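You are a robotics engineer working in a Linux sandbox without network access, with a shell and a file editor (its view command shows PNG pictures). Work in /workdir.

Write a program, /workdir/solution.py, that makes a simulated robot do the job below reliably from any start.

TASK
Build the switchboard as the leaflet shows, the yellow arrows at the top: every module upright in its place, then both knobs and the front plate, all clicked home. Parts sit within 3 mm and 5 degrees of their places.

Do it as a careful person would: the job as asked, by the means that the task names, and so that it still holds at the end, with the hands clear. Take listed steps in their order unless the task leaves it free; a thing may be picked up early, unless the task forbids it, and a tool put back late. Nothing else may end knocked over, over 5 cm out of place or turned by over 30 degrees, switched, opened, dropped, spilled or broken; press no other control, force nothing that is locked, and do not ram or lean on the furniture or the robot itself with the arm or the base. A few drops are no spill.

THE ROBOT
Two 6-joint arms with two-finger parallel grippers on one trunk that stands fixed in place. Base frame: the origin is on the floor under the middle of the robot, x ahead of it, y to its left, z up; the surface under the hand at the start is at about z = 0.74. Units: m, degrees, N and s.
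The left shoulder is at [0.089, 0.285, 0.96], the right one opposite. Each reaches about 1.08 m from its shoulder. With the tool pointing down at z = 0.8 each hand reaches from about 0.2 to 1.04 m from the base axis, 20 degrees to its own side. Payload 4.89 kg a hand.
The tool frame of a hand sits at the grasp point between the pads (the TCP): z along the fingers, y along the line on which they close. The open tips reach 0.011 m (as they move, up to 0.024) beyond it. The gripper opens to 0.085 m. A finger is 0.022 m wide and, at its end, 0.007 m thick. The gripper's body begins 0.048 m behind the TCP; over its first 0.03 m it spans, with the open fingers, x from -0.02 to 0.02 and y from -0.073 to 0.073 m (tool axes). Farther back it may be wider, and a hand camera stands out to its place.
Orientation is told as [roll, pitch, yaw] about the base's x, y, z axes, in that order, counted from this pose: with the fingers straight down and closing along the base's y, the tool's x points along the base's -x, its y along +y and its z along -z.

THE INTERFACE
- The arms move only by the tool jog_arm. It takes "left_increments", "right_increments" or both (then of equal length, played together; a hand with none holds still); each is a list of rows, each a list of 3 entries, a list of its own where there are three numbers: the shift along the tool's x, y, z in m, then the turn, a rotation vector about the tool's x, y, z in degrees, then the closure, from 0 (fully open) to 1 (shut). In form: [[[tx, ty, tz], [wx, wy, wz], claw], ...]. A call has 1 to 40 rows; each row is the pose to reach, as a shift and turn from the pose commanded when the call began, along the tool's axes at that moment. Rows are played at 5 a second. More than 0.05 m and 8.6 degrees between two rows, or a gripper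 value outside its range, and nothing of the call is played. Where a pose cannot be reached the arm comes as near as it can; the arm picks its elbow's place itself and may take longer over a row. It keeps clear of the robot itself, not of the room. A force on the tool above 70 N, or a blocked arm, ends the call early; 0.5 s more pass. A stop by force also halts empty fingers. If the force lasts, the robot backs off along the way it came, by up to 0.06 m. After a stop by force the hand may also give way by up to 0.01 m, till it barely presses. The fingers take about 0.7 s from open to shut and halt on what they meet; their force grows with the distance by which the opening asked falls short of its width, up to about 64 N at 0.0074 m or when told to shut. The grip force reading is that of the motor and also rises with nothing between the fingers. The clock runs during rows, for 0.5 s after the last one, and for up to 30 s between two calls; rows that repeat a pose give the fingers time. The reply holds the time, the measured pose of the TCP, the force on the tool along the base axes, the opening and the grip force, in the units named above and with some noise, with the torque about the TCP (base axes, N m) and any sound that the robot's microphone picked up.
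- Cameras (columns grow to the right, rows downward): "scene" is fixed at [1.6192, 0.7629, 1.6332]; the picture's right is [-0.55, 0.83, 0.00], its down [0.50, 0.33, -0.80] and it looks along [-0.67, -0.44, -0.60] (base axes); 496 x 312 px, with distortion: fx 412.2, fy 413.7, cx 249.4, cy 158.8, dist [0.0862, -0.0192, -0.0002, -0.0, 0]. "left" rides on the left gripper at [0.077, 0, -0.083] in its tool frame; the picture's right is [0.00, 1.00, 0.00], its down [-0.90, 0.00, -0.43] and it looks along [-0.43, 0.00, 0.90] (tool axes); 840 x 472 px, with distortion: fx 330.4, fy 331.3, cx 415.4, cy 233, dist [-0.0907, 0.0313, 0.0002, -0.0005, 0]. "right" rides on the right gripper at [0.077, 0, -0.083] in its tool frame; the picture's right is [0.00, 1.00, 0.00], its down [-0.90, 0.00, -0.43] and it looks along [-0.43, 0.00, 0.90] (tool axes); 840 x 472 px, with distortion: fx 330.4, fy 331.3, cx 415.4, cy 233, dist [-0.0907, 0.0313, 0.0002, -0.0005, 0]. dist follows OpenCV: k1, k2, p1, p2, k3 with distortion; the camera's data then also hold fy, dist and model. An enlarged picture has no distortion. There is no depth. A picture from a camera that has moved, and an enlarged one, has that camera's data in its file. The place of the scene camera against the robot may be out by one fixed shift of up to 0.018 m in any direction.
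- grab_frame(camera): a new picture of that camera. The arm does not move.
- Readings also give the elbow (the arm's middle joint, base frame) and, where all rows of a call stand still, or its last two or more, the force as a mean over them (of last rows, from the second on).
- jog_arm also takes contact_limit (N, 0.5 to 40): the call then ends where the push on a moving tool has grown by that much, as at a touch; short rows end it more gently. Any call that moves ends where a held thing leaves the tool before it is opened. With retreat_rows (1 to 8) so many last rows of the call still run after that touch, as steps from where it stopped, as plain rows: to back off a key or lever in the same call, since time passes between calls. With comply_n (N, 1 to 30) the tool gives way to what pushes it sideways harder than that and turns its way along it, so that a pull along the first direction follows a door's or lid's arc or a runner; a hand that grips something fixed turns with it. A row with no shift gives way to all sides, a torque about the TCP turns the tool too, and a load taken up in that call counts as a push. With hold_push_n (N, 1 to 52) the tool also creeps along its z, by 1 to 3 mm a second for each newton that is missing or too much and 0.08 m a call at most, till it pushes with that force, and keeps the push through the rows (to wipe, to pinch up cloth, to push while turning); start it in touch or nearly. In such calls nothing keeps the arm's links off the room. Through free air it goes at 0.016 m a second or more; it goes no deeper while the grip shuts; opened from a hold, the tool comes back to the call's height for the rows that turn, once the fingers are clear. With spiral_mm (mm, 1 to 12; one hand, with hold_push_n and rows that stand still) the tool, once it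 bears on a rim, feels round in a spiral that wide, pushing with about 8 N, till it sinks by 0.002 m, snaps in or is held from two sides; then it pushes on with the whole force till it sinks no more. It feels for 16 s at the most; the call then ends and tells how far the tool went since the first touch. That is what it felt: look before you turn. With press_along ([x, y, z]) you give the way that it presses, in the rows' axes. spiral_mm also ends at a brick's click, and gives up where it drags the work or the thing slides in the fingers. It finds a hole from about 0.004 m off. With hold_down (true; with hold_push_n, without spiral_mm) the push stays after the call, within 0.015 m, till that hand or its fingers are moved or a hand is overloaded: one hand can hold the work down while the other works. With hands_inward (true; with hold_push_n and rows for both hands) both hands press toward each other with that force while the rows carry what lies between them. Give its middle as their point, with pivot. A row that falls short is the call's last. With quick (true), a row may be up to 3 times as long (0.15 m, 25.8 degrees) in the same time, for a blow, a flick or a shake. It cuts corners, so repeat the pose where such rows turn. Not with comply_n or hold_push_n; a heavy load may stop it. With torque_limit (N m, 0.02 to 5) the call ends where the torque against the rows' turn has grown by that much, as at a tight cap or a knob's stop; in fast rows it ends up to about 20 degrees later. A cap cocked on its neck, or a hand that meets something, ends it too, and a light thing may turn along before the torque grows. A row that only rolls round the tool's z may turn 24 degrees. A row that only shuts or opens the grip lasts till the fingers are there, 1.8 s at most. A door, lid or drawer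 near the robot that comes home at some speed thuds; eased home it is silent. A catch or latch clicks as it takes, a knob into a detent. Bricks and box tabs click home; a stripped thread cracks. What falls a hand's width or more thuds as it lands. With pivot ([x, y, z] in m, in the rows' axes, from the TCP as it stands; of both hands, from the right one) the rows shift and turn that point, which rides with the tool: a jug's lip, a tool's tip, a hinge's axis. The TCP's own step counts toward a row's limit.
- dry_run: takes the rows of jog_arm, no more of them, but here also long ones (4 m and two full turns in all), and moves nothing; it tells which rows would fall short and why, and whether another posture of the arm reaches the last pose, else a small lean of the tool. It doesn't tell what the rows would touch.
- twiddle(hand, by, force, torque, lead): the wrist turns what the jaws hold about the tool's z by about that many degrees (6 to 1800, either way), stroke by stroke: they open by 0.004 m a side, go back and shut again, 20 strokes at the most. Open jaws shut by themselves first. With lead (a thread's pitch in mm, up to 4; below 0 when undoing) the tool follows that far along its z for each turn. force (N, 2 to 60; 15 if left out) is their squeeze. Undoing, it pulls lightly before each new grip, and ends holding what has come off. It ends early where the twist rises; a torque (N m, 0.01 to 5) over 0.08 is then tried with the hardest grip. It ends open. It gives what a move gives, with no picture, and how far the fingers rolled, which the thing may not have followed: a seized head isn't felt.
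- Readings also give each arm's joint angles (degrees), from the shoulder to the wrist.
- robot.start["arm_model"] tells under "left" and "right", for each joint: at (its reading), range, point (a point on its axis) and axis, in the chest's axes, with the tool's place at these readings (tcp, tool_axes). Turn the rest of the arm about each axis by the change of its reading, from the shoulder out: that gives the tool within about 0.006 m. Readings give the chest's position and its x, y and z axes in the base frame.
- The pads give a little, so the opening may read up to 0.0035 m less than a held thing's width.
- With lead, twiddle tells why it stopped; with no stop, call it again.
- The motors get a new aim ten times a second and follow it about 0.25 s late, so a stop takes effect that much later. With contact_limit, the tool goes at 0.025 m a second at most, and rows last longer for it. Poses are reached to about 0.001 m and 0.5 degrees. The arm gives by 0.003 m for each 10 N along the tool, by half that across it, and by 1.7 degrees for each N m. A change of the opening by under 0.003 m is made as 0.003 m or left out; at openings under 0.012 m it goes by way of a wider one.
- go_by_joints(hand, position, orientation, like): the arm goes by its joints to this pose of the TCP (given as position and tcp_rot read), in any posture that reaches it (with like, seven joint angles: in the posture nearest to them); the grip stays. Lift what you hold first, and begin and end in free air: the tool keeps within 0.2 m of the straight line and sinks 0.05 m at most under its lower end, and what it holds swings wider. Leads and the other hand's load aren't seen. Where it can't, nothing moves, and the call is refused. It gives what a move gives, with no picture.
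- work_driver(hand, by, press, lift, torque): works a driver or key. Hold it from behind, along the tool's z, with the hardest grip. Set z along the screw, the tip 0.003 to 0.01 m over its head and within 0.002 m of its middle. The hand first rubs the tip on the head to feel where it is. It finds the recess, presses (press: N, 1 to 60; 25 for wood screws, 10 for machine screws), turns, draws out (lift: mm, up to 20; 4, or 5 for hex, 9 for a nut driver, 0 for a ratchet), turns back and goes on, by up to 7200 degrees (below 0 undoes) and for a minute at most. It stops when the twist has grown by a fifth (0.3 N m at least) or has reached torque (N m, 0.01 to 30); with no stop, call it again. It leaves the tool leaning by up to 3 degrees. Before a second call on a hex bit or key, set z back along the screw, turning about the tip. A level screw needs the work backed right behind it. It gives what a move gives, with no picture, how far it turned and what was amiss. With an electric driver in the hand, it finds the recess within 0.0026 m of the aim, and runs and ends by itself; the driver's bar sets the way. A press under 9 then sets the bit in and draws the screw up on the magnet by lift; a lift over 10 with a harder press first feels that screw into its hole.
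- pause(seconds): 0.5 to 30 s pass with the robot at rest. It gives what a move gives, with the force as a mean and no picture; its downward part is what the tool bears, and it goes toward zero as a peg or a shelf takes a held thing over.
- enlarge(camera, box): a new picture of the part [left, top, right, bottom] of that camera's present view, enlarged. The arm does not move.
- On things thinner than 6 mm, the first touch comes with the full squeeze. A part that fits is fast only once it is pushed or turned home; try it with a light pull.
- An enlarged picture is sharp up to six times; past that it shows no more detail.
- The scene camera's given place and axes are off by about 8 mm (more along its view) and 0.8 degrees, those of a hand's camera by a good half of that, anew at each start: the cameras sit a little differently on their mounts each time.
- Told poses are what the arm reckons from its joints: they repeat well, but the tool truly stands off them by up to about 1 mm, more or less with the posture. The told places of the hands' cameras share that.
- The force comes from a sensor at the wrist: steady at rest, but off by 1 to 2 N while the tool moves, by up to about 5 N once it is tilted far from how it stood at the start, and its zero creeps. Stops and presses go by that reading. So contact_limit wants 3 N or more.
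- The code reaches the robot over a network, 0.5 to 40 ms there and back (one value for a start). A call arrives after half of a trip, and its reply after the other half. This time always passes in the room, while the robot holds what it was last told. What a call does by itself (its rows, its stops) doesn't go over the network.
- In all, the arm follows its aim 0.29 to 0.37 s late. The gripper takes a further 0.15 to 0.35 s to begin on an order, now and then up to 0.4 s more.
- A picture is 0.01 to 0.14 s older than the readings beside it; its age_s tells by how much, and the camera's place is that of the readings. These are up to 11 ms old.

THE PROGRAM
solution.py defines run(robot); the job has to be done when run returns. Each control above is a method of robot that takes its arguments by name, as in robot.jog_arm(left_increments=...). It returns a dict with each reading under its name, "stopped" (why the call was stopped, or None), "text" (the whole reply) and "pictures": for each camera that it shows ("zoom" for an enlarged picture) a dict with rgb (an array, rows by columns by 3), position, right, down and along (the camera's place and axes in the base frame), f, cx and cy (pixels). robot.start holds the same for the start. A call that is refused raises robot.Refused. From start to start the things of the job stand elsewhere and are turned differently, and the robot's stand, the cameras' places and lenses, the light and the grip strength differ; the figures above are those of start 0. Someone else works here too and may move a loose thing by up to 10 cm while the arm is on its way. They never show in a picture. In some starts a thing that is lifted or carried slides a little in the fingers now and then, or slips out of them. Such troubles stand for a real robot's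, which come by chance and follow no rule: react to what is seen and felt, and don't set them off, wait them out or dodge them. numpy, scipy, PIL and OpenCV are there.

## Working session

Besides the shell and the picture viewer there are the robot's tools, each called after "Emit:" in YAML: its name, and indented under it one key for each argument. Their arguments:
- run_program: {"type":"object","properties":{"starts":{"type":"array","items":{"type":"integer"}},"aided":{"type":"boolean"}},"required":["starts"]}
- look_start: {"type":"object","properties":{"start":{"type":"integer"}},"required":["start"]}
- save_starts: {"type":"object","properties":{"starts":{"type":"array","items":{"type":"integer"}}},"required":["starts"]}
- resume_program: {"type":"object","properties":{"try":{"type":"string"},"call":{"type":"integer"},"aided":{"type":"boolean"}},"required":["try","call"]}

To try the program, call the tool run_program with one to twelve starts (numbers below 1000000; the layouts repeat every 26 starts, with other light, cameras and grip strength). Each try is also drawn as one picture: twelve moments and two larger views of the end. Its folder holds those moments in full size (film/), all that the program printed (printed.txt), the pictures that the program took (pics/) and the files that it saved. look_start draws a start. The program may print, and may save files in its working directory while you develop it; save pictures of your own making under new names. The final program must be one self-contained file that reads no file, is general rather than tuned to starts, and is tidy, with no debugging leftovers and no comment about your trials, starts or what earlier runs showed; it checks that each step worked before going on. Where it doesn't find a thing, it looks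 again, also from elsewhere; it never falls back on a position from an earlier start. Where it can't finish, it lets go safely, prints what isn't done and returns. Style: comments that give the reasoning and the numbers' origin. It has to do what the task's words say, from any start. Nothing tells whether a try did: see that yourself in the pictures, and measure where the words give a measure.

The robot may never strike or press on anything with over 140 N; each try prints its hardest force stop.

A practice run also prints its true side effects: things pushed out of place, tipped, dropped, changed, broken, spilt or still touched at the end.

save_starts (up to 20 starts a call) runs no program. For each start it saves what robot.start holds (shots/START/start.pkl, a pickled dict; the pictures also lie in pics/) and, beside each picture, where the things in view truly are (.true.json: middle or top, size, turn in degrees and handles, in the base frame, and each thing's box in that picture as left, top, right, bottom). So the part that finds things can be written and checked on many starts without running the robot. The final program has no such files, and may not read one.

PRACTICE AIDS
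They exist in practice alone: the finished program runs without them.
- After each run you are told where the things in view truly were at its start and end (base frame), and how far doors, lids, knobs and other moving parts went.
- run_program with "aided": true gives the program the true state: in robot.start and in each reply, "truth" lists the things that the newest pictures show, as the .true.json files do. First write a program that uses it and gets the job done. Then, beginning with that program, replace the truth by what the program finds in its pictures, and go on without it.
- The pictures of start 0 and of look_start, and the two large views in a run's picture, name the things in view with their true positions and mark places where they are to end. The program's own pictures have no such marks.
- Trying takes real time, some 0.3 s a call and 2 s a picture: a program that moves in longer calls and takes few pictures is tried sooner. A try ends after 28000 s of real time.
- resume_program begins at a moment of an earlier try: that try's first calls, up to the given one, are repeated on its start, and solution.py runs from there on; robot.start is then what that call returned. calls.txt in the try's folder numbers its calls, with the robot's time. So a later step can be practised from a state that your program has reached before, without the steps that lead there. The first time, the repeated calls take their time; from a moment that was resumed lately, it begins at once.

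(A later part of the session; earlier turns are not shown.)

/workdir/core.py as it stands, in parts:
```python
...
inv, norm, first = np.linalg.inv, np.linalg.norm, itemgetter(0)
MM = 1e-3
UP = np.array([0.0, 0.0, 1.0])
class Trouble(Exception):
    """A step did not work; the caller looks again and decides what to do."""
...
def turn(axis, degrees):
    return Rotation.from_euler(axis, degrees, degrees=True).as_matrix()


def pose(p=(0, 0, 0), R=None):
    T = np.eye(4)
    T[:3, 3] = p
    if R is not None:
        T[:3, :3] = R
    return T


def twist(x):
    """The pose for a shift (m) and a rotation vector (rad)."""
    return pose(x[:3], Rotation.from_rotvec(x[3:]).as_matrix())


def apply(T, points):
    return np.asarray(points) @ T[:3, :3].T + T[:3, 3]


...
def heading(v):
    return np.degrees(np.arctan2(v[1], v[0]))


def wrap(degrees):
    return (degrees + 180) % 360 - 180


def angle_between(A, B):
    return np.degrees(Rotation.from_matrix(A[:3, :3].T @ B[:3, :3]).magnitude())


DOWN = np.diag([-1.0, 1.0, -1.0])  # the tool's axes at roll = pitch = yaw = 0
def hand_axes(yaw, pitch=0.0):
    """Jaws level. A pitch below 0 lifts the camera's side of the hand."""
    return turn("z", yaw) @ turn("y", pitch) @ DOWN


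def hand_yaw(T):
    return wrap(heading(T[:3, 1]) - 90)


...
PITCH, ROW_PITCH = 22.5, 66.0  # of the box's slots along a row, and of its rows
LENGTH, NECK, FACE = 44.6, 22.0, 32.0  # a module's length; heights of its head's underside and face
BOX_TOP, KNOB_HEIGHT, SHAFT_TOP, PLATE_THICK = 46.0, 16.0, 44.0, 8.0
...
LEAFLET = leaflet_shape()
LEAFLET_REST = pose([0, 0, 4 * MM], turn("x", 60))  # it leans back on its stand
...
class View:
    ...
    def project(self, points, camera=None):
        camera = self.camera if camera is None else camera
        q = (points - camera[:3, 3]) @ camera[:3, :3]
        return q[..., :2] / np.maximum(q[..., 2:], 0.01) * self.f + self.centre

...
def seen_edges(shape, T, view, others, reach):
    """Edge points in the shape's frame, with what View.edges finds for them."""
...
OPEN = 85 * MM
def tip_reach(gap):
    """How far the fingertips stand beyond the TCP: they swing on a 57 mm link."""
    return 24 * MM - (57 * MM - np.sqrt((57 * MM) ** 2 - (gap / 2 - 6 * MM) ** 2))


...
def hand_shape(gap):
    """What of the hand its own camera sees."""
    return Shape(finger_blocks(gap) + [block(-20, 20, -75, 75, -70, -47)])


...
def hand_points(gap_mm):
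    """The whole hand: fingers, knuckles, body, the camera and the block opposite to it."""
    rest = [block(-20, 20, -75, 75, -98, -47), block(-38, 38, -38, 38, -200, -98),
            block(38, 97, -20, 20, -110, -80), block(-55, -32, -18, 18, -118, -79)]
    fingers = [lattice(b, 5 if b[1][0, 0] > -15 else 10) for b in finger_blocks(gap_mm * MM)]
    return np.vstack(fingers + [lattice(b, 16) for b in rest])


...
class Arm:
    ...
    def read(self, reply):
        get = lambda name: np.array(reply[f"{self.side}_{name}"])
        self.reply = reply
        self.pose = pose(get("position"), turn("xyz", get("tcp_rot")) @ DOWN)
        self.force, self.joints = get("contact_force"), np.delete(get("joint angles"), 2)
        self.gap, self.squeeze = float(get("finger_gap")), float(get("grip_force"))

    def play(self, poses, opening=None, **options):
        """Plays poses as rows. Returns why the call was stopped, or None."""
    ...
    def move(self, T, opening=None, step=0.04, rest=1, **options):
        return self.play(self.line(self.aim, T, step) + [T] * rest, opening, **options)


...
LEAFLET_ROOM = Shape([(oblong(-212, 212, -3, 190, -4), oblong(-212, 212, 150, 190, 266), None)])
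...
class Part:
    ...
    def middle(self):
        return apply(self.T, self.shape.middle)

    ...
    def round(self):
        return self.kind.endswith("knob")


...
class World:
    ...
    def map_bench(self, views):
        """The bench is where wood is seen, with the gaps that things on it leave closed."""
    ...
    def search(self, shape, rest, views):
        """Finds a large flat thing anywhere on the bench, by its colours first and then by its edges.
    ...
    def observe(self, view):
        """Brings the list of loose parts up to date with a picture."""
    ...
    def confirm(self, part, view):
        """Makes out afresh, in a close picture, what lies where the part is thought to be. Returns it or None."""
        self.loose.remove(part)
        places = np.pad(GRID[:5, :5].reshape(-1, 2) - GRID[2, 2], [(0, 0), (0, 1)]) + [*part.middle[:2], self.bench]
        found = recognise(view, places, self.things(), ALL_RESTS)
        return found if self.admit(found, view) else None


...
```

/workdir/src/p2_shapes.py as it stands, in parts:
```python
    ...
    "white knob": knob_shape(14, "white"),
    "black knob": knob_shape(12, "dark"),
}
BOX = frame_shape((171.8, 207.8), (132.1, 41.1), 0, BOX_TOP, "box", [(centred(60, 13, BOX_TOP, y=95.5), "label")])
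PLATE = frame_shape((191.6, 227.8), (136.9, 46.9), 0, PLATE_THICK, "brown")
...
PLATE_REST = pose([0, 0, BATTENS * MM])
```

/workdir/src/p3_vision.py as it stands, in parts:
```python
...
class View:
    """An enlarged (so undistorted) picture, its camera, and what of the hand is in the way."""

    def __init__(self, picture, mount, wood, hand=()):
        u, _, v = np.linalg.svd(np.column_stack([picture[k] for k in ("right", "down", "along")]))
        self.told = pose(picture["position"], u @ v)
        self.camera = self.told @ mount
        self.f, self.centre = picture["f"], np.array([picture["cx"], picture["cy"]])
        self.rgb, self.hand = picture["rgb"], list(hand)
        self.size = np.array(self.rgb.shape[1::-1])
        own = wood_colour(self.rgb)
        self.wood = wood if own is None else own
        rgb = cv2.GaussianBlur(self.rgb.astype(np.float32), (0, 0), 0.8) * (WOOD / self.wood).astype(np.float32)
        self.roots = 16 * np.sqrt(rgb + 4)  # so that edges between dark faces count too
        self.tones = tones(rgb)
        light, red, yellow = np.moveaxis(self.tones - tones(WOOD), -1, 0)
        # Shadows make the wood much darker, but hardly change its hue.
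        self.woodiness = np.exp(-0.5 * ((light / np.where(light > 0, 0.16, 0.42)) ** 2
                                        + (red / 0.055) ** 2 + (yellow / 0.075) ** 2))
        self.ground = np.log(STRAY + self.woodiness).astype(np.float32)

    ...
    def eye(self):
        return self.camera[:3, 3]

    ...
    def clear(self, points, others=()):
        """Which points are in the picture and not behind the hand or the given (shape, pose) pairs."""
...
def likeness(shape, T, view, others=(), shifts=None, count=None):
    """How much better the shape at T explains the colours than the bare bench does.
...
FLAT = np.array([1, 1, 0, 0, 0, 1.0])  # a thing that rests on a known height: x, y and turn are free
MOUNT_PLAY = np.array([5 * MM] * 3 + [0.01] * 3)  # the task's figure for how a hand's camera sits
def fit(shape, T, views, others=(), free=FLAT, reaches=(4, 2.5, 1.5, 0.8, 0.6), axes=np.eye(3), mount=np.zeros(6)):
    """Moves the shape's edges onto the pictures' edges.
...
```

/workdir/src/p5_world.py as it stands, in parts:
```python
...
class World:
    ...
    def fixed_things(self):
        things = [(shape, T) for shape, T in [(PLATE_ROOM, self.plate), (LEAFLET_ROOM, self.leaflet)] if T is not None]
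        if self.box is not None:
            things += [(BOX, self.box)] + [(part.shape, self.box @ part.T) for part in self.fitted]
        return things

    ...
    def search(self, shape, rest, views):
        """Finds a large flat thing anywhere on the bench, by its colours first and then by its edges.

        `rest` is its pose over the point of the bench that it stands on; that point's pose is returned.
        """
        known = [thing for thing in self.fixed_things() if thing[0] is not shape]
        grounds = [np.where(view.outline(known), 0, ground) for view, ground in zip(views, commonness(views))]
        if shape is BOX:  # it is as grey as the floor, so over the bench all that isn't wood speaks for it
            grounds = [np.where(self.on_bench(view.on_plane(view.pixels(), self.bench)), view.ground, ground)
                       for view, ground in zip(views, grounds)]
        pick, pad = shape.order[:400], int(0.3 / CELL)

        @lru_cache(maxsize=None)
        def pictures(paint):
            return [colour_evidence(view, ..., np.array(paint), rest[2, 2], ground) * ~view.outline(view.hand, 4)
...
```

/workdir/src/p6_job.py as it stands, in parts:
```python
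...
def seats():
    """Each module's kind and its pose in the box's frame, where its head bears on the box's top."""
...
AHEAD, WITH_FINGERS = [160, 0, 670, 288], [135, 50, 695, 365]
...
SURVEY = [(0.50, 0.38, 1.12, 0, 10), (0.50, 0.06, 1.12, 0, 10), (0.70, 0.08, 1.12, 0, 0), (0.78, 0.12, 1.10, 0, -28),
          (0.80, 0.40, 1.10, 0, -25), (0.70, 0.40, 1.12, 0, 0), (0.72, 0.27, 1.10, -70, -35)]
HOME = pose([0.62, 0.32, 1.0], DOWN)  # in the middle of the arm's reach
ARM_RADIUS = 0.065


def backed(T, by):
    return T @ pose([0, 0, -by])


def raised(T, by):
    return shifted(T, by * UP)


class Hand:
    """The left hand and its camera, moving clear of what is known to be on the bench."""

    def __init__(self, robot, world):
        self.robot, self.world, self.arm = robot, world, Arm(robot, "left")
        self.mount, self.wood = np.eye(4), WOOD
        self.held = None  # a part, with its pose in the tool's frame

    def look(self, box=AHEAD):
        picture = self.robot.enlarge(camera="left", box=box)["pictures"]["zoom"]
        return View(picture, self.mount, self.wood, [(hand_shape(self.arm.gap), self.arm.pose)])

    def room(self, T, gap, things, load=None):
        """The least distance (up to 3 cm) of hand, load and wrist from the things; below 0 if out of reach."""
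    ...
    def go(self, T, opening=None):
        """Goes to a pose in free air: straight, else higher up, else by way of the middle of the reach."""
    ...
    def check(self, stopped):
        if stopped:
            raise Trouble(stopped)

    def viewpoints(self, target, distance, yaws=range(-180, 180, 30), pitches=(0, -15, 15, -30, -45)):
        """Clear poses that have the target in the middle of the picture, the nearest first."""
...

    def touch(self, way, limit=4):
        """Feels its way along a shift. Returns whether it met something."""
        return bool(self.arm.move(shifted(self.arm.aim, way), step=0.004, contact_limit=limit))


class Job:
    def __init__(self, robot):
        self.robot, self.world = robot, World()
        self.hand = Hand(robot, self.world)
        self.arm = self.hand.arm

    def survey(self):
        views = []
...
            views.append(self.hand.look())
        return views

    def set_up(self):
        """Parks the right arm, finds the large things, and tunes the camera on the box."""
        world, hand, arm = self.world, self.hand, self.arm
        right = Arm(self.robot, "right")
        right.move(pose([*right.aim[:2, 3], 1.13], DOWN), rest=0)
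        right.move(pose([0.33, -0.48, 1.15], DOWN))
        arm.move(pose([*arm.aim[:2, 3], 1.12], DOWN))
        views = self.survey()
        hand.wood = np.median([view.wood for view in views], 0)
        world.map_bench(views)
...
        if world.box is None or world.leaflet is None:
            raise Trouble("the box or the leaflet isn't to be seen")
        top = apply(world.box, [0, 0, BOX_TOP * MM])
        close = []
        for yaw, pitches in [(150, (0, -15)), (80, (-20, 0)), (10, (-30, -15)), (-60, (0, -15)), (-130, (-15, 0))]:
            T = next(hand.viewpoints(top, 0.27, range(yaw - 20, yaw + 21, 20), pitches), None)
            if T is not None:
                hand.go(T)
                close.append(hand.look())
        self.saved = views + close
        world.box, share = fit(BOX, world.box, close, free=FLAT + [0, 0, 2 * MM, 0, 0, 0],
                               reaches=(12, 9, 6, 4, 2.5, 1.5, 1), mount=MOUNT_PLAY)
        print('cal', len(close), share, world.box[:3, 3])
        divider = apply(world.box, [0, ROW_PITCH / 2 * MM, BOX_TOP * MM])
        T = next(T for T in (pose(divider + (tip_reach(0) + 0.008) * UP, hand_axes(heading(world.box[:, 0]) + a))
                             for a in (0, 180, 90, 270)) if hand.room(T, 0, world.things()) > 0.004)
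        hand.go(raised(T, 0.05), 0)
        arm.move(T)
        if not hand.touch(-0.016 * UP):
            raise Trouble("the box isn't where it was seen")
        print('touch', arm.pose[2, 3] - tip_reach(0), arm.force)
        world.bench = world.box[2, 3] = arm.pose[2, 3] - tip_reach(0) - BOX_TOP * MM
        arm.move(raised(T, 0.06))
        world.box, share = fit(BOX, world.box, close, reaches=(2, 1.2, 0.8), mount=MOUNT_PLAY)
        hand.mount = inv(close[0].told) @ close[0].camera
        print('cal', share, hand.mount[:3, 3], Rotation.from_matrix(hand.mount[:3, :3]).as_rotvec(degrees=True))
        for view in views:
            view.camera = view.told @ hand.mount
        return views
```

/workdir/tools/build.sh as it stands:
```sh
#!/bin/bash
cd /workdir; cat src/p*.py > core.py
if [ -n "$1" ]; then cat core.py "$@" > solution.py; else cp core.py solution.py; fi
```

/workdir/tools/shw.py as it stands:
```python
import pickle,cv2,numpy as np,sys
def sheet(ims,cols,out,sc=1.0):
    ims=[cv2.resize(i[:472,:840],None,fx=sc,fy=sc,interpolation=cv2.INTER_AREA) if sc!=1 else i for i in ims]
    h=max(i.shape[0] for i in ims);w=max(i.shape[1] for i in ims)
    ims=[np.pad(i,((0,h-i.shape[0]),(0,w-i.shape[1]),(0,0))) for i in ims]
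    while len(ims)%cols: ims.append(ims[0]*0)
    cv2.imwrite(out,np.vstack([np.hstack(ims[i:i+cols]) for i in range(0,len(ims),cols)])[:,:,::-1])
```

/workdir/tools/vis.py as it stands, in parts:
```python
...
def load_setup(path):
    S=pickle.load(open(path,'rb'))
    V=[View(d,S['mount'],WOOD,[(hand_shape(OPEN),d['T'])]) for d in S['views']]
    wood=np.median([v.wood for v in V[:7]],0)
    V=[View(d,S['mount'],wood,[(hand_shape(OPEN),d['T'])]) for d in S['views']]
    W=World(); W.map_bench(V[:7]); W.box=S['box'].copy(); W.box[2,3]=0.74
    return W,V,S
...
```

View /workdir/view/a.png

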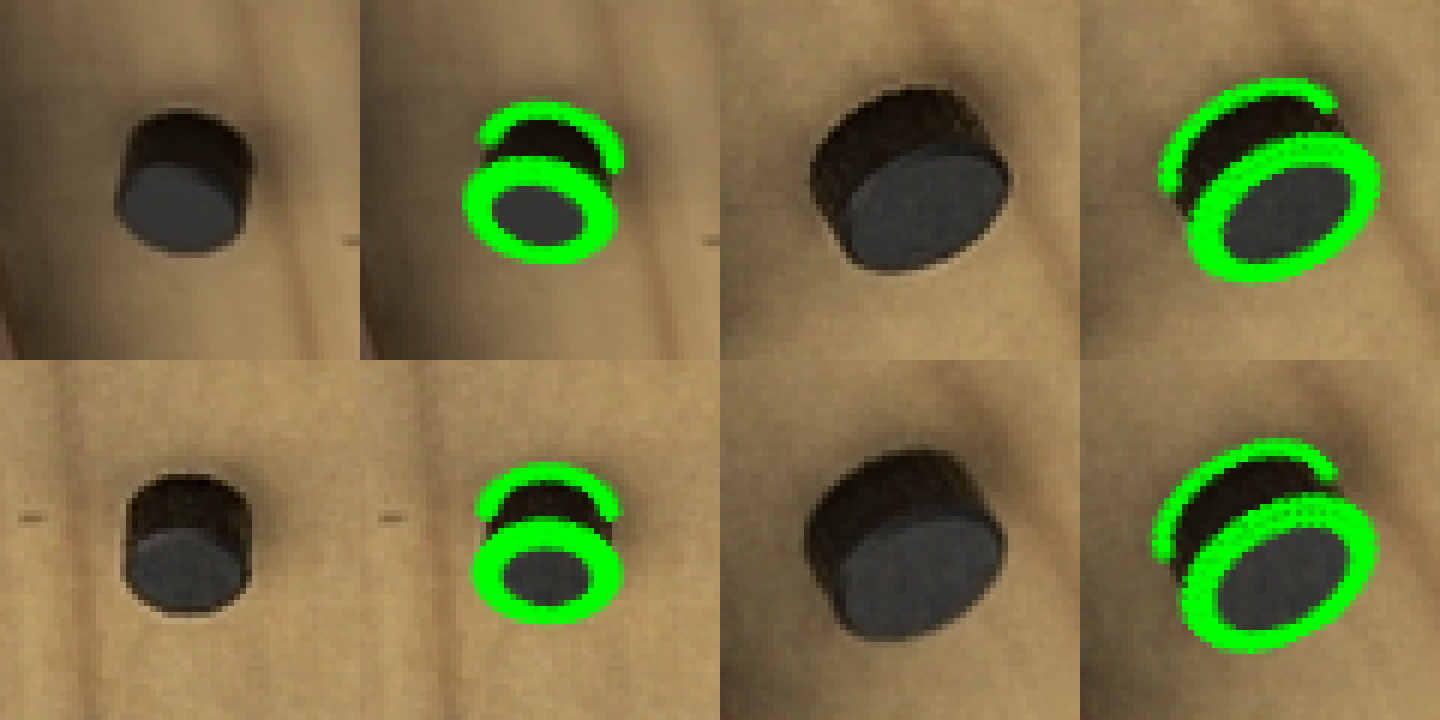

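```bash
cd /workdir; sed -i 's/knob_shape(12, "dark")/knob_shape(12, "black")/' src/p2_shapes.py; tools/build.sh; cd tools; cat > t6.py <<'EOF'
from vis import *
from scipy.optimize import least_squares
for s in map(int,sys.argv[1:]):
    W,V,S=load_setup(f'/workdir/runs/010_start{s}/S.pkl')
    W.plate=W.search(PLATE,PLATE_REST,V[:7])
    for name,free in [('none',[]),('f',[9]),('f,k',[9,12]),('f,c,k,asp',[9,10,11,12,13])]:
        x=np.zeros(14); idx=list(range(9))+free
        cams=[v.told@S['mount'] for v in V]
        def proj(v,c,P,x):
            uv=(v.project(P,c@twist(x[:6]))-v.centre)/v.f
            return uv*(1+x[9]+x[12]*(uv**2).sum(1,keepdims=True))*[1,1+x[13]]*v.f+v.centre+x[10:12]*v.f
        found=[seen_edges(BOX,W.box,v,[(LEAFLET_ROOM,S['leaflet'])],2.5*MM) for v in V]
        def res(y,each=False):
            z=x.copy(); z[idx]=y-1
            B=W.box@pose([z[6],z[7],0],turn('z',np.degrees(z[8])))
            r=[(((proj(v,c,apply(B,f[0]),z)-f[1])*f[2]).sum(1))[f[3]>.8] for v,c,f in zip(V,cams,found) if len(f[0])]
            return r if each else np.concatenate(r)
        r=least_squares(res,np.ones(len(idx)),loss='cauchy',f_scale=.5,x_scale=.01); x[idx]=r.x-1
        M=S['mount']@twist(x[:6])
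        print(s,name,round(r.cost,1),np.median(abs(r.fun)).round(3),(M[:3,3]*1e3).round(1),Rotation.from_matrix(M[:3,:3]).as_rotvec(degrees=True).round(2),x[9:].round(4))
    print('   ',[np.median(abs(a)).round(2) for a in res(r.x,True) if len(a)], V[0].f,V[0].centre)
EOF
python t6.py 0 11 17 8 | sed 's/np.float64//g'
```

```text
0 none 243.9 0.271 [ 4.4 -0.7 -7. ] [-0.06 -0.29 -0.18] [0. 0. 0. 0. 0.]
0 f 237.5 0.26 [ 4.4 -0.7 -7.8] [-0.05 -0.29 -0.18] [0.0025 0.     0.     0.     0.    ]
0 f,k 237.0 0.256 [ 4.4 -0.7 -7.7] [-0.06 -0.29 -0.18] [ 0.0026  0.      0.     -0.0008  0.    ]
0 f,c,k,asp 213.5 0.235 [ 4.3 -0.6 -8.1] [-0.03 -0.3  -0.19] [ 0.0033 -0.0003  0.0005 -0.0011  0.0027]
    [(0.34), (0.19), (0.19), (0.41), (0.25), (0.17), (0.21), (0.2), (0.23), (0.34)] 509.0 [419.8 384.5]
11 none 251.0 0.365 [5.8 0.9 5.6] [-0.27  0.05  0.01] [0. 0. 0. 0. 0.]
11 f 244.6 0.361 [5.6 0.9 4.7] [-0.27  0.08  0.02] [0.0036 0.     0.     0.     0.    ]
11 f,k 242.9 0.362 [5.5 0.9 4.6] [-0.26  0.09  0.03] [0.0032 0.     0.     0.0021 0.    ]
11 f,c,k,asp 224.3 0.306 [5.7 0.8 4.2] [-0.4   0.06  0.02] [ 0.0037 -0.      0.0025 -0.0004  0.0025]
    [(0.36), (0.24), (0.28), (0.31), (0.31), (0.25), (0.29), (0.4), (0.4), (0.25)] 509.0 [419.8 384.5]
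17 none 184.9 0.258 [-0.5  4.6  1.5] [-0.11  0.36 -0.26] [0. 0. 0. 0. 0.]
17 f 181.5 0.256 [-0.6  4.7  0.9] [-0.1   0.39 -0.25] [0.0025 0.     0.     0.     0.    ]
17 f,k 181.5 0.257 [-0.6  4.6  0.9] [-0.1   0.38 -0.25] [ 0.0025  0.      0.     -0.0002  0.    ]
17 f,c,k,asp 175.9 0.254 [-0.6  4.7  0.6] [-0.26  0.31 -0.24] [ 0.0027 -0.0013  0.0029 -0.0026  0.0011]
    [(0.25), (0.31), (0.27), (0.43), (0.32), (0.24), (0.18), (0.24), (0.24), (0.27)] 509.0 [419.8 384.5]
8 none 234.9 0.33 [-2.1  2.   3.2] [-0.07 -0.19  0.24] [0. 0. 0. 0. 0.]
8 f 231.5 0.342 [-2.   1.9  2.6] [-0.08 -0.2   0.23] [0.0025 0.     0.     0.     0.    ]
8 f,k 226.4 0.322 [-2.1  1.8  2.9] [-0.1  -0.18  0.25] [ 0.0025  0.      0.     -0.0042  0.    ]
8 f,c,k,asp 204.6 0.256 [-2.1  1.6  2.7] [ 0.02 -0.24  0.27] [ 0.0019 -0.0011 -0.0027 -0.0001  0.0033]
    [(0.3), (0.15), (0.15), (0.32), (0.37), (0.18), (0.21), (0.25), (0.41), (0.38)] 509.0 [419.8 384.5]
```

```bash
cd /workdir; python - <<'EOF'
s=open('src/p6_job.py').read()
i=s.index('class Job:')
s=s[:i]+'''class Job:
    def __init__(self, robot):
        self.robot, self.world = robot, World()
        self.hand = Hand(robot, self.world)
        self.arm = self.hand.arm

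    # ---- finding things

    def survey(self):
        views = []
        for *position, yaw, pitch in SURVEY:
            self.hand.go(pose(position, hand_axes(yaw, pitch)))
            views.append(self.hand.look())
        return views

    def set_up(self):
        """Parks the right arm, finds the large things, tunes the camera on the box, and finds the parts."""
        world, hand, arm = self.world, self.hand, self.arm
        right = Arm(self.robot, "right")
        right.move(pose([*right.aim[:2, 3], 1.13], DOWN), rest=0)
        right.move(pose([0.33, -0.48, 1.15], DOWN))
        arm.move(pose([*arm.aim[:2, 3], 1.12], DOWN))
        views = self.survey()
        hand.wood = np.median([view.wood for view in views], 0)
        world.map_bench(views)
        world.box = world.search(BOX, np.eye(4), views)
        world.plate = world.search(PLATE, PLATE_REST, views)
        world.leaflet = world.search(LEAFLET, LEAFLET_REST, views)
        if world.box is None or world.leaflet is None:
            raise Trouble("the box or the leaflet isn't to be seen")
        top, close, cover = apply(world.box, [0, 0, BOX_TOP * MM]), [], [(LEAFLET_ROOM, world.leaflet)]
        for yaw, pitches in [(-130, (-15, 0)), (-60, (0, -15)), (10, (-30, -15)), (80, (-20, 0)), (150, (0, -15))]:
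            T = next(hand.viewpoints(top, 0.27, range(yaw - 20, yaw + 21, 20), pitches), None)
            if T is not None:
                hand.go(T)
                close.append(hand.look())
        world.box, _ = fit(BOX, world.box, close + views, cover, FLAT + [0, 0, 2 * MM, 0, 0, 0],
                           (12, 9, 6, 4, 2.5, 1.5), mount=MOUNT_PLAY)
        divider = apply(world.box, [0, ROW_PITCH / 2 * MM, BOX_TOP * MM])
        T = hand.fingertips_on(divider + 0.008 * UP, 0, [heading(world.box[:, 0]) + a for a in (0, 180)], 0.004)
        hand.go(raised(T, 0.05), 0)
        arm.move(T)
        if not hand.touch(-0.016 * UP):
            raise Trouble("the box isn't where it was seen")
        world.bench = world.box[2, 3] = hand.lowest() - BOX_TOP * MM
        arm.move(raised(T, 0.06))
        world.box, share = fit(BOX, world.box, close + views, cover, reaches=(2, 1.2, 0.8), mount=MOUNT_PLAY)
        hand.mount = inv(close[0].told) @ close[0].camera
        world.box = max([world.box, world.box @ pose(R=turn("z", 180))],
                        key=lambda T: sum(likeness(BOX, T, view)[0] for view in close))
        world.plate = world.search(PLATE, PLATE_REST, views)
        world.leaflet = world.search(LEAFLET, LEAFLET_REST, views)
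        print('cal', len(close), round(share, 2), world.bench, hand.mount[:3, 3])
        for view in views[:-1]:
            world.observe(view)

    # ---- taking and putting down

    def can_take(self, part, T, width):
        """The opening with which the hand can come to a grip along its own axis, or None."""
        things = self.world.things(without=part)
        for opening in (width + 12 * MM, width + 7 * MM):
            if all(self.hand.room(backed(T, by), opening, things) > 2.5 * MM + by / 10 for by in (0, 0.02, 0.045, STAND_OFF)):
                return opening
        return None

    def take(self, part, choose):
        """Picks a part up. `choose` gives a grip for it (pose, width, opening, more) or None; `more` is returned."""
        world, hand, arm, looked = self.world, self.hand, self.arm, False
        for _ in range(4):
            grip = choose(part)
            if grip is None:
                raise Trouble(f"no way to take the {part.kind}")
            T, width, opening, more = grip
            before = backed(T, STAND_OFF)
            if looked and norm(before[:3, 3] - arm.aim[:3, 3]) < 0.025 and angle_between(before, arm.aim) < 16:
                break
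            hand.go(before, opening)
            view, kind, looked = hand.look(), part.kind, True
            part = world.confirm(part, view)
            world.observe(view)
            if part is None or part.kind != kind:
                raise Trouble(f"the {kind} isn't where it was")
        else:
            raise Trouble(f"no steady view of the {part.kind}")
        hand.check(arm.move(backed(T, 0.035), opening))
        if arm.move(T, step=0.005, contact_limit=5):
            arm.move(before)
            raise Trouble(f"the fingers met something on the way to the {part.kind}")
        arm.play([T], width - SQUEEZE)
        if abs(arm.gap - width + 1.5 * MM) > 3 * MM:
            arm.play([arm.aim], opening)
            arm.move(before)
            raise Trouble(f"the fingers didn't close on the {part.kind}")
        print('took', part.kind, arm.gap, arm.squeeze, (inv(T) @ arm.pose)[:3, 3])
        world.loose.remove(part)
        part.T = inv(arm.pose) @ part.T
        part.T[1, 3] -= part.middle[1]  # the jaws have centred it
        hand.held = part
        hand.check(arm.move(raised(arm.aim, CARRY), rest=0))
        return more

    def grip_for_seat(self, part, seat):
        """A grip on an upright part with which the hand also has room at its seat."""
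        place, things = self.world.box @ seat, self.world.things()
        for T, width in grips(part, self.world.bench, [Y], (0, -10, 10, -20, 20, -30, 30), self.arm.aim):
            there = place @ inv(part.T) @ T
            if all(self.hand.room(raised(there, by), width + 7 * MM, things) > 2 * MM for by in (0.003, 0.04, CARRY)):
                opening = self.can_take(part, T, width)
                if opening:
                    return T, width, opening, None
        return None

    def line_up(self, seat, height):
        """Holds the load over its seat, and measures both in one picture. Returns the hand's pose for the seat."""
        world, hand, load = self.world, self.hand, self.hand.held
        hand.go(raised(world.box @ seat @ inv(load.T), height))
        view = hand.look(WITH_FINGERS)
        fitted = [(part.shape, world.box @ part.T) for part in world.fitted]
        T, share = fit(load.shape, view.tool @ load.T, [view], (), IN_HAND, (4, 2.5, 1.5, 0.8, 0.5), view.tool[:3, :3])
        box, box_share = fit(BOX, world.box, [view], fitted + [(load.shape, T), (LEAFLET_ROOM, world.leaflet)])
        d = inv(view.tool) @ T @ inv(load.T)
        print('held', round(share, 2), (apply(d, load.middle) - load.middle) * 1e3, Rotation.from_matrix(d[:3, :3]).as_rotvec(degrees=True),
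              'box', round(box_share, 2), (box - world.box)[:2, 3] * 1e3, heading(box[:, 0]) - heading(world.box[:, 0]))
        self.dbg = view, [(load.shape, T), (BOX, box)] + fitted
        load.T, world.box = inv(view.tool) @ T, box
        return box @ seat @ inv(load.T)
'''
s=s.replace('''class Hand:''','''def grips(part, bench, axes, pitches, near):
    """Hand poses that close level on the part's head along one of its own axes, each with the width held.

    They come in the order of the pitches; of equal ones, that first which is turned least from `near`.
    """
    head = apply(part.T, part.shape.middle if part.round else [0, 0, (NECK + FACE) / 2 * MM])
    for axis in axes:
        along, width = part.T[:3, :3] @ axis, np.ptp(part.shape.corners @ axis)
        yaws = sorted([heading(along) - 90, heading(along) + 90], key=lambda yaw: abs(wrap(yaw - hand_yaw(near))))
        for pitch in pitches if abs(along[2]) < 0.15 else ():
            for yaw in yaws:
                R = hand_axes(yaw, pitch)
                tips = head + 2.5 * MM * R[:, 2]
                tips[2] = max(tips[2], bench + (2 + 11 * abs(R[2, 0])) * MM)  # the pad's lower corner clears the bench
                yield pose(tips - tip_reach(width) * R[:, 2], R), width


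class Hand:''')
s=s.replace('''ARM_RADIUS = 0.065
''','''ARM_RADIUS = 0.065
STAND_OFF = 0.085  # from here the camera sees a part past the fingers
CARRY = 0.075  # a load lifted so far clears the box and all that is fitted in it
SQUEEZE = 6 * MM
# How a part may sit off between the pads: freely in their plane, hardly at all across it.
IN_HAND = np.array([3 * MM, 0.5 * MM, 3 * MM, 0.005, 0.1, 0.02])
''')
s=s.replace('''    def touch(self''','''    def fingertips_on(self, point, gap, yaws, need, without=()):
        """The pose, least turned and tilted, that has the fingertips' lower edge at a point and room around it."""
        things = [thing for thing in self.world.things() if not any(thing[0] is shape and np.allclose(thing[1], T) for shape, T in without)]
        for pitch in (0, -10, 10, -20, 20, -30, 30, -40, 40):
            for yaw in sorted(yaws, key=lambda yaw: abs(wrap(yaw - hand_yaw(self.arm.aim)))):
                R = hand_axes(yaw, pitch)
                T = pose(point - R @ [11 * MM * np.sign(pitch), 0, tip_reach(gap)], R)
                if all(self.room(raised(T, by), gap, things) > need for by in (0, 0.05)):
                    return T
        raise Trouble("no room for the fingertips")

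    def lowest(self):
        """The height of the fingertips' lower edge."""
        return apply(self.arm.pose, hand_points(round(self.arm.opening / MM)))[:, 2].min()

    def touch(self''')
s=s.replace("return View(picture, self.mount, self.wood, [(hand_shape(self.arm.gap), self.arm.pose)])","return View(picture, self.mount, self.wood, self.arm.pose, self.arm.gap)")
open('src/p6_job.py','w').write(s)
s=open('src/p3_vision.py').read()
s=s.replace("def __init__(self, picture, mount, wood, hand=()):","def __init__(self, picture, mount, wood, tool, gap):").replace('self.rgb, self.hand = picture["rgb"], list(hand)','self.rgb, self.tool, self.hand = picture["rgb"], tool, [(hand_shape(gap), tool)]')
open('src/p3_vision.py','w').write(s)
s=open('tools/vis.py').read()
s=s.replace("[(hand_shape(OPEN),d['T'])]","d['T'],OPEN")
open('tools/vis.py','w').write(s)
EOF
cat > tools/devrun.py <<'EOF'


import pickle
np.set_printoptions(precision=4,suppress=True,linewidth=200)
def notes(A):
    return [l for l in A.reply['text'].split('\n') if not l.startswith(('left','right','chest','time'))]
def draw(view,things,name):
    im=view.rgb.copy()
    for shape,T in things:
        P=apply(T,shape.rim); s=view.clear(P,things)
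        for u,v in view.project(P[s]): cv2.circle(im,(int(round(u*16)),int(round(v*16))),16,(0,255,0),-1,cv2.LINE_AA,4)
    cv2.imwrite(name,im[...,::-1])
def freeze(J,name):
    w=J.world; P=lambda ps:[(p.kind,p.T) for p in ps]
    pickle.dump(dict(bench=w.bench,top=np.packbits(w.top),box=w.box,plate=w.plate,leaflet=w.leaflet,loose=P(w.loose),fitted=P(w.fitted),
        mount=J.hand.mount,wood=J.hand.wood,held=P([J.hand.held]) if J.hand.held else None,opening=J.arm.opening,reach=vars(J.arm.reach),time=J.arm.reply['time_s']),open(name,'wb'))
EOF
cat > tools/e6.py <<'EOF'
def run(robot):
    J=Job(robot); J.set_up(); A=J.arm; W=J.world
    freeze(J,'s0.pkl')
    print([(p.kind,p.upright) for p in W.loose])
    for n,(kind,seat) in enumerate(list(seats())[1:4]):
        part=next(p for p in W.loose if p.kind==kind and p.upright and J.grip_for_seat(p,seat))
        J.take(part,lambda p:J.grip_for_seat(p,seat))
        J.hand.go(raised(W.box@seat@inv(J.hand.held.T),0.06))
        T=J.line_up(seat,0.038); draw(*J.dbg,f'l{n}.png')
        A.move(raised(T,0.026),rest=2)
        s=A.move(raised(T,-0.002),step=0.004,contact_limit=5)
        h=lambda:round((A.pose[2,3]-T[2,3])*1e3,1)
        print('down',h(),A.force,notes(A))
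        if n==0:
            base=A.aim.copy()
            for k in range(1,9):
                A.aim=base if k==1 else raised(base,-0.002*(k-1))
                A.play([raised(base,-0.002*k)]*2); print(k,h(),A.force,A.gap,notes(A))
            A.aim=raised(base,-0.016); A.play([raised(T,0.002)]*2)
        if n==1:
            A.play([A.aim]*8,hold_push_n=45); print('push',h(),A.force,notes(A))
        A.play([A.aim],LENGTH*MM+7*MM); print('open',h(),A.force,notes(A))
        part=J.hand.held; J.hand.held=None; part.T=seat; W.fitted.append(part)
        A.move(raised(A.aim,0.03),rest=2)
        draw(J.hand.look([285,180,545,326]),[(part.shape,W.box@seat)],f'm{n}.png')
        A.play([A.aim],0)
        P=J.hand.fingertips_on(apply(W.box@seat,[0,0,0.0343]),0,[heading(W.box[:,0])+a for a in (0,180)],0.0005,[(part.shape,W.box@seat)])
        A.move(raised(P,0.01)); J.hand.touch(-0.014*UP); h=lambda:round((A.pose[2,3]-P[2,3])*1e3,1)
        print('touch',h(),A.force,notes(A))
        A.move(raised(A.aim,-0.02),step=0.004,contact_limit=40); print('press',h(),A.force,notes(A))
        A.move(raised(P,0.006)); J.hand.touch(-0.01*UP); print('touch',h(),A.force,notes(A))
        A.move(raised(P,0.05),rest=2)
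        draw(J.hand.look([285,180,545,326]),[(part.shape,W.box@seat)],f'n{n}.png')
    freeze(J,'s1.pkl')
EOF
tools/build.sh tools/devrun.py tools/e6.py; python -c "import solution"
```

```text
(no output)
```

Emit:
run_program:
  starts: [0]

```text
start 0: the program crashed; ended at 82 s after 40 calls; force stops 0; side effects: sb light8 is still touched; picture: runs/011_start0/film.png
truly, at the start (base frame, m): switchboard box middle [0.863, 0.237, 0.763], turned 179.0 degrees; two-way switch middle [0.575, 0.315, 0.758], turned 167.0 degrees; light switch middle [0.716, 0.324, 0.758], turned -165.0 degrees; light switch middle [0.559, 0.22, 0.758], turned -151.0 degrees; light switch middle [0.778, 0.05, 0.758], turned 171.0 degrees; bell push middle [0.31, 0.224, 0.751], turned -45.0 degrees; two-way switch middle [0.495, 0.216, 0.751], turned 34.0 degrees; fan regulator middle [0.677, 0.164, 0.762], turned -84.0 degrees; light switch middle [0.609, 0.008, 0.758], turned -178.0 degrees; light switch middle [0.523, 0.313, 0.758], turned 155.0 degrees; light dimmer middle [0.514, -0.011, 0.762], turned 109.0 degrees; five-pin insert middle [0.645, 0.233, 0.756], turned -92.0 degrees; power switch middle [0.428, 0.244, 0.758], turned -179.0 degrees; phone charger insert middle [0.701, -0.058, 0.75], turned -97.0 degrees; five-pin insert middle [0.371, 0.146, 0.756], turned 64.0 degrees; white fan knob middle [1.024, 0.297, 0.748], turned -63.0 degrees
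truly, at the end (base frame, m): switchboard box middle [0.863, 0.237, 0.763], turned 179.0 degrees; two-way switch middle [0.575, 0.315, 0.758], turned 167.0 degrees; light switch middle [0.716, 0.324, 0.758], turned -165.0 degrees; light switch middle [0.559, 0.22, 0.758], turned -151.0 degrees; light switch middle [0.778, 0.05, 0.758], turned 171.0 degrees; bell push middle [0.31, 0.224, 0.751], turned -45.0 degrees; two-way switch middle [0.495, 0.216, 0.751], turned 34.0 degrees; fan regulator middle [0.677, 0.164, 0.762], turned -84.0 degrees; light switch middle [0.609, 0.008, 0.758], turned -178.0 degrees; light switch middle [0.896, 0.171, 0.82], turned 179.0 degrees; light dimmer middle [0.514, -0.011, 0.762], turned 109.0 degrees; five-pin insert middle [0.645, 0.233, 0.756], turned -92.0 degrees; power switch middle [0.428, 0.244, 0.758], turned -179.0 degrees; phone charger insert middle [0.701, -0.058, 0.75], turned -97.0 degrees; five-pin insert middle [0.371, 0.146, 0.756], turned 64.0 degrees; white fan knob middle [1.024, 0.297, 0.748], turned -63.0 degrees
rt', np.True_), ('power switch', np.True_), ('two-way switch', np.False_), ('light switch', np.True_), ('light switch', np.True_), ('two-way switch', np.True_), ('dimmer', np.True_), ('light switch', np.True_), ('five-pin insert', np.True_), ('black knob', np.True_), ('fan regulator', np.True_), ('white knob', np.False_), ('charger', np.False_), ('light switch', np.True_), ('light switch', np.True_), ('white knob', np.False_), ('white knob', np.True_), ('light switch', np.False_), ('black knob', np.True_), ('white knob', np.True_)]
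took light switch 0.0449 38.3 [-0.0001  0.0002  0.    ]
Traceback (most recent call last):
ValueError: not enough values to unpack (expected 2, got 0)

During handling of the above exception, another exception occurred:

Traceback (most recent call last):
  File "solution.py", line 1143, in run
    T=J.line_up(seat,0.038); draw(*J.dbg,f'l{n}.png')
  File "solution.py", line 1112, in line_up
    box, box_share = fit(BOX, world.box, [view], fitted + [(load.shape, T), (LEAFLET_ROOM, world.leaflet)])
                     ~~~^^^^^^^^^^^^^^^^^^^^^^^^^^^^^^^^^^^^^^^^^^^^^^^^^^^^^^^^^^^^^^^^^^^^^^^^^^^^^^^^^^^
  File "solution.py", line 448, in fit
    found = [seen_edges(shape, placed(x), view, others, reach * MM) for view in views]
             ~~~~~~~~~~^^^^^^^^^^^^^^^^^^^^^^^^^^^^^^^^^^^^^^^^^^^^
  File "solution.py", line 425, in seen_edges
    seen = view.clear(points, [(shape, T)] + list(others))
  File "solution.py", line 343, in clear
    back = inv(T)
numpy.linalg.LinAlgError: 0-dimensional array given. Array must be at least two-dimensional
```

```bash
cd /workdir; python - <<'EOF'
s=open('src/p6_job.py').read()
s=s.replace('''        world.plate = world.search(PLATE, PLATE_REST, views)
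        world.leaflet = world.search(LEAFLET, LEAFLET_REST, views)
        print(''','''        world.plate = world.leaflet = None
        world.plate = world.search(PLATE, PLATE_REST, views)
        world.leaflet = world.search(LEAFLET, LEAFLET_REST, views)
        print(''')
open('src/p6_job.py','w').write(s)
s=open('src/p5_world.py').read()
s=s.replace("        known = [thing for thing in self.fixed_things() if thing[0] is not shape]\n","        known = self.fixed_things()\n")
open('src/p5_world.py','w').write(s)
s=open('tools/devrun.py').read()
s+='''_log=open('log.txt','w')
say=print
def print(*a,**k):
    say(*a,**k,file=_log,flush=True)
'''
open('tools/devrun.py','w').write(s)
EOF
sed -i 's/print(\[(p.kind,p.upright) for p in W.loose\])/print([(p.kind,int(p.upright)) for p in W.loose])/' tools/e6.py
tools/build.sh tools/devrun.py tools/e6.py
```

```text
(no output)
```

Emit:
run_program:
  starts: [0]

```text
start 0: the program ran to its end; ended at 163 s after 107 calls; force stops 1, the hardest at 70 N; side effects: none; picture: runs/012_start0/film.png
truly, at the start (base frame, m): switchboard box middle [0.863, 0.237, 0.763], turned 179.0 degrees; two-way switch middle [0.575, 0.315, 0.758], turned 167.0 degrees; light switch middle [0.716, 0.324, 0.758], turned -165.0 degrees; light switch middle [0.559, 0.22, 0.758], turned -151.0 degrees; light switch middle [0.778, 0.05, 0.758], turned 171.0 degrees; bell push middle [0.31, 0.224, 0.751], turned -45.0 degrees; two-way switch middle [0.495, 0.216, 0.751], turned 34.0 degrees; fan regulator middle [0.677, 0.164, 0.762], turned -84.0 degrees; light switch middle [0.609, 0.008, 0.758], turned -178.0 degrees; light switch middle [0.523, 0.313, 0.758], turned 155.0 degrees; light dimmer middle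 [0.514, -0.011, 0.762], turned 109.0 degrees; five-pin insert middle [0.645, 0.233, 0.756], turned -92.0 degrees; power switch middle [0.428, 0.244, 0.758], turned -179.0 degrees; phone charger insert middle [0.701, -0.058, 0.75], turned -97.0 degrees; five-pin insert middle [0.371, 0.146, 0.756], turned 64.0 degrees; white fan knob middle [1.024, 0.297, 0.748], turned -63.0 degrees
truly, at the end (base frame, m): switchboard box middle [0.838, 0.21, 0.763], turned 177.0 degrees; two-way switch middle [0.575, 0.315, 0.758], turned 167.0 degrees; light switch middle [0.716, 0.324, 0.758], turned -165.0 degrees; light switch middle [0.846, 0.144, 0.783], turned 177.0 degrees; light switch middle [0.778, 0.05, 0.758], turned 171.0 degrees; bell push middle [0.31, 0.224, 0.751], turned -45.0 degrees; two-way switch middle [0.495, 0.216, 0.751], turned 34.0 degrees; fan regulator middle [0.677, 0.164, 0.762], turned -84.0 degrees; light switch middle [0.851, 0.212, 0.792], turned -178.0 degrees; light switch middle [0.868, 0.142, 0.784], turned 177.0 degrees; light dimmer middle [0.514, -0.011, 0.762], turned 109.0 degrees; five-pin insert middle [0.645, 0.233, 0.756], turned -92.0 degrees; power switch middle [0.428, 0.244, 0.758], turned -179.0 degrees; phone charger insert middle [0.701, -0.058, 0.75], turned -97.0 degrees; five-pin insert middle [0.371, 0.146, 0.756], turned 64.0 degrees; white fan knob middle [1.024, 0.297, 0.748], turned -63.0 degrees
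```

```bash
cd /workdir; cat runs/012_start0/log.txt; ls runs/012_start0
```

```text
cal 5 0.93 0.7399975065766681 [ 0.004  -0.0009 -0.007 ]
[('bell push', 0), ('five-pin insert', 1), ('power switch', 1), ('two-way switch', 0), ('light switch', 1), ('light switch', 1), ('two-way switch', 1), ('dimmer', 1), ('light switch', 1), ('five-pin insert', 1), ('fan regulator', 1), ('charger', 0), ('light switch', 1), ('light switch', 1), ('white knob', 1), ('black knob', 1)]
took light switch 0.0449 38.0 [ 0.0004  0.0002 -0.0001]
held 0.96 [0.4429 0.0752 0.1182] [-0.0161  0.1142  0.0227] box 0.98 [-0.1194 -0.0589] -0.008207370123670898
down 2.2 [ 0.4 -0.2  0.4] ["stopped in row 9 (left hand): the force on the tool changed by as much as was asked; the commanded pose now lies on the row's line, as far along as the tool got"]
1 2.2 [-0.4  0.3  3.5] 0.0449 []
2 2.1 [-1.5  0.8  7. ] 0.0449 []
3 2.1 [-2.9  0.9 10.7] 0.0449 []
4 2.1 [-3.6  1.1 14.2] 0.0449 []
5 2.0 [-5.   1.2 17.6] 0.0449 []
6 2.0 [-6.1  1.4 21. ] 0.0449 []
7 2.0 [-7.2  1.9 24.7] 0.0449 []
8 1.9 [-8.1  2.1 27.8] 0.0449 []
open 2.2 [0.3 0.  0.1] []
touch 2.0 [-0.1  0.1  1.6] ["stopped in row 4 (left hand): the force on the tool changed by as much as was asked; the commanded pose now lies on the row's line, as far along as the tool got"]
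press 1.2 [-8.2  2.5 32.8] []
touch 1.9 [-1.1 -0.3  2.7] ["stopped in row 3 (left hand): the force on the tool changed by as much as was asked; the commanded pose now lies on the row's line, as far along as the tool got"]
took light switch 0.0449 37.8 [ 0.0001 -0.0001 -0.0003]
held 0.96 [ 0.5462 -0.0045  0.2639] [-0.0075  0.1746 -0.1293] box 0.96 [0.3564 0.1631] 0.04954715814423594
down 2.0 [0.1 0.  0.9] ["stopped in row 8 (left hand): the force on the tool changed by as much as was asked; the commanded pose now lies on the row's line, as far along as the tool got"]
push -3.3 [-7.9  1.8 43.9] ['heard: snap']
open -3.3 [ 0.  -0.2 -0.2] []
touch -4.2 [-0.4  0.  -7.3] []
press -9.6 [-3.1 -0.7 19. ] []
touch -9.7 [-0.9 -0.2 -4.2] ["stopped in row 3 (left hand): the force on the tool changed by as much as was asked; the commanded pose now lies on the row's line, as far along as the tool got"]
took light switch 0.0449 38.0 [-0.0005  0.0003 -0.0001]
held 0.97 [-0.8328  0.1887  0.3472] [ 0.0101 -0.0577 -0.0446] box 0.23 [-0.5452  1.1289] -358.8886565525919
down 36.0 [-0.3 -0.4  2.5] ["stopped in row 2 (left hand): the force on the tool changed by as much as was asked; the commanded pose now lies on the row's line, as far along as the tool got"]
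open 35.9 [-0.2 -0.1 -0.4] []
touch 2.2 [-0.5 -0.2  1.8] ["stopped in row 5 (left hand): the force on the tool changed by as much as was asked; the commanded pose now lies on the row's line, as far along as the tool got"]
press -0.8 [0.3 2.8 3.2] ['stops so far: 1, the hardest at 70 N', 'stopped in row 7 (left hand): the force on the tool passed its limit at 70 N (the readings are from after the stop); the commanded pose is now the measured one']
touch -0.9 [-0.2  0.2  0.6] ['stops so far: 1, the hardest at 70 N', "stopped in row 4 (left hand): the force on the tool changed by as much as was asked; the commanded pose now lies on the row's line, as far along as the tool got"]
calls.txt
film
film.png
l0.png
l1.png
l2.png
log.txt
m0.png
m1.png
m2.png
n0.png
n1.png
n2.png
pics
printed.txt
s0.pkl
s1.pkl
solution.py
```

```bash
cd /workdir/runs/012_start0; python - <<'EOF'
import sys; sys.path.insert(0,'/workdir/tools')
from shw import *
sheet([cv2.imread(f'{n}.png')[...,::-1] for n in ['l0','m0','l1','m1','n1','l2']],2,'/workdir/view/a.png')
EOF
sed -n '60,90p' calls.txt | tr '\n' ';'
```

```text
60 99.4 s jog_arm;61 100.8 s jog_arm;62 100.8 s enlarge;63 103.7 s jog_arm;64 103.7 s enlarge;65 105.8 s jog_arm;66 108.2 s jog_arm;67 110.0 s jog_arm;68 111.0 s jog_arm;69 113.6 s jog_arm;70 114.8 s jog_arm;71 114.9 s enlarge;72 116.2 s jog_arm;73 118.3 s jog_arm;74 120.6 s jog_arm;75 122.6 s jog_arm;76 123.8 s jog_arm;77 123.9 s enlarge;78 125.9 s jog_arm;79 127.0 s jog_arm;80 128.6 s jog_arm;81 130.6 s jog_arm;82 131.6 s jog_arm;83 132.7 s jog_arm;84 134.2 s jog_arm;85 134.2 s enlarge;86 136.9 s jog_arm;87 136.9 s enlarge;88 138.9 s jog_arm;89 141.3 s jog_arm;90 142.8 s jog_arm;
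```

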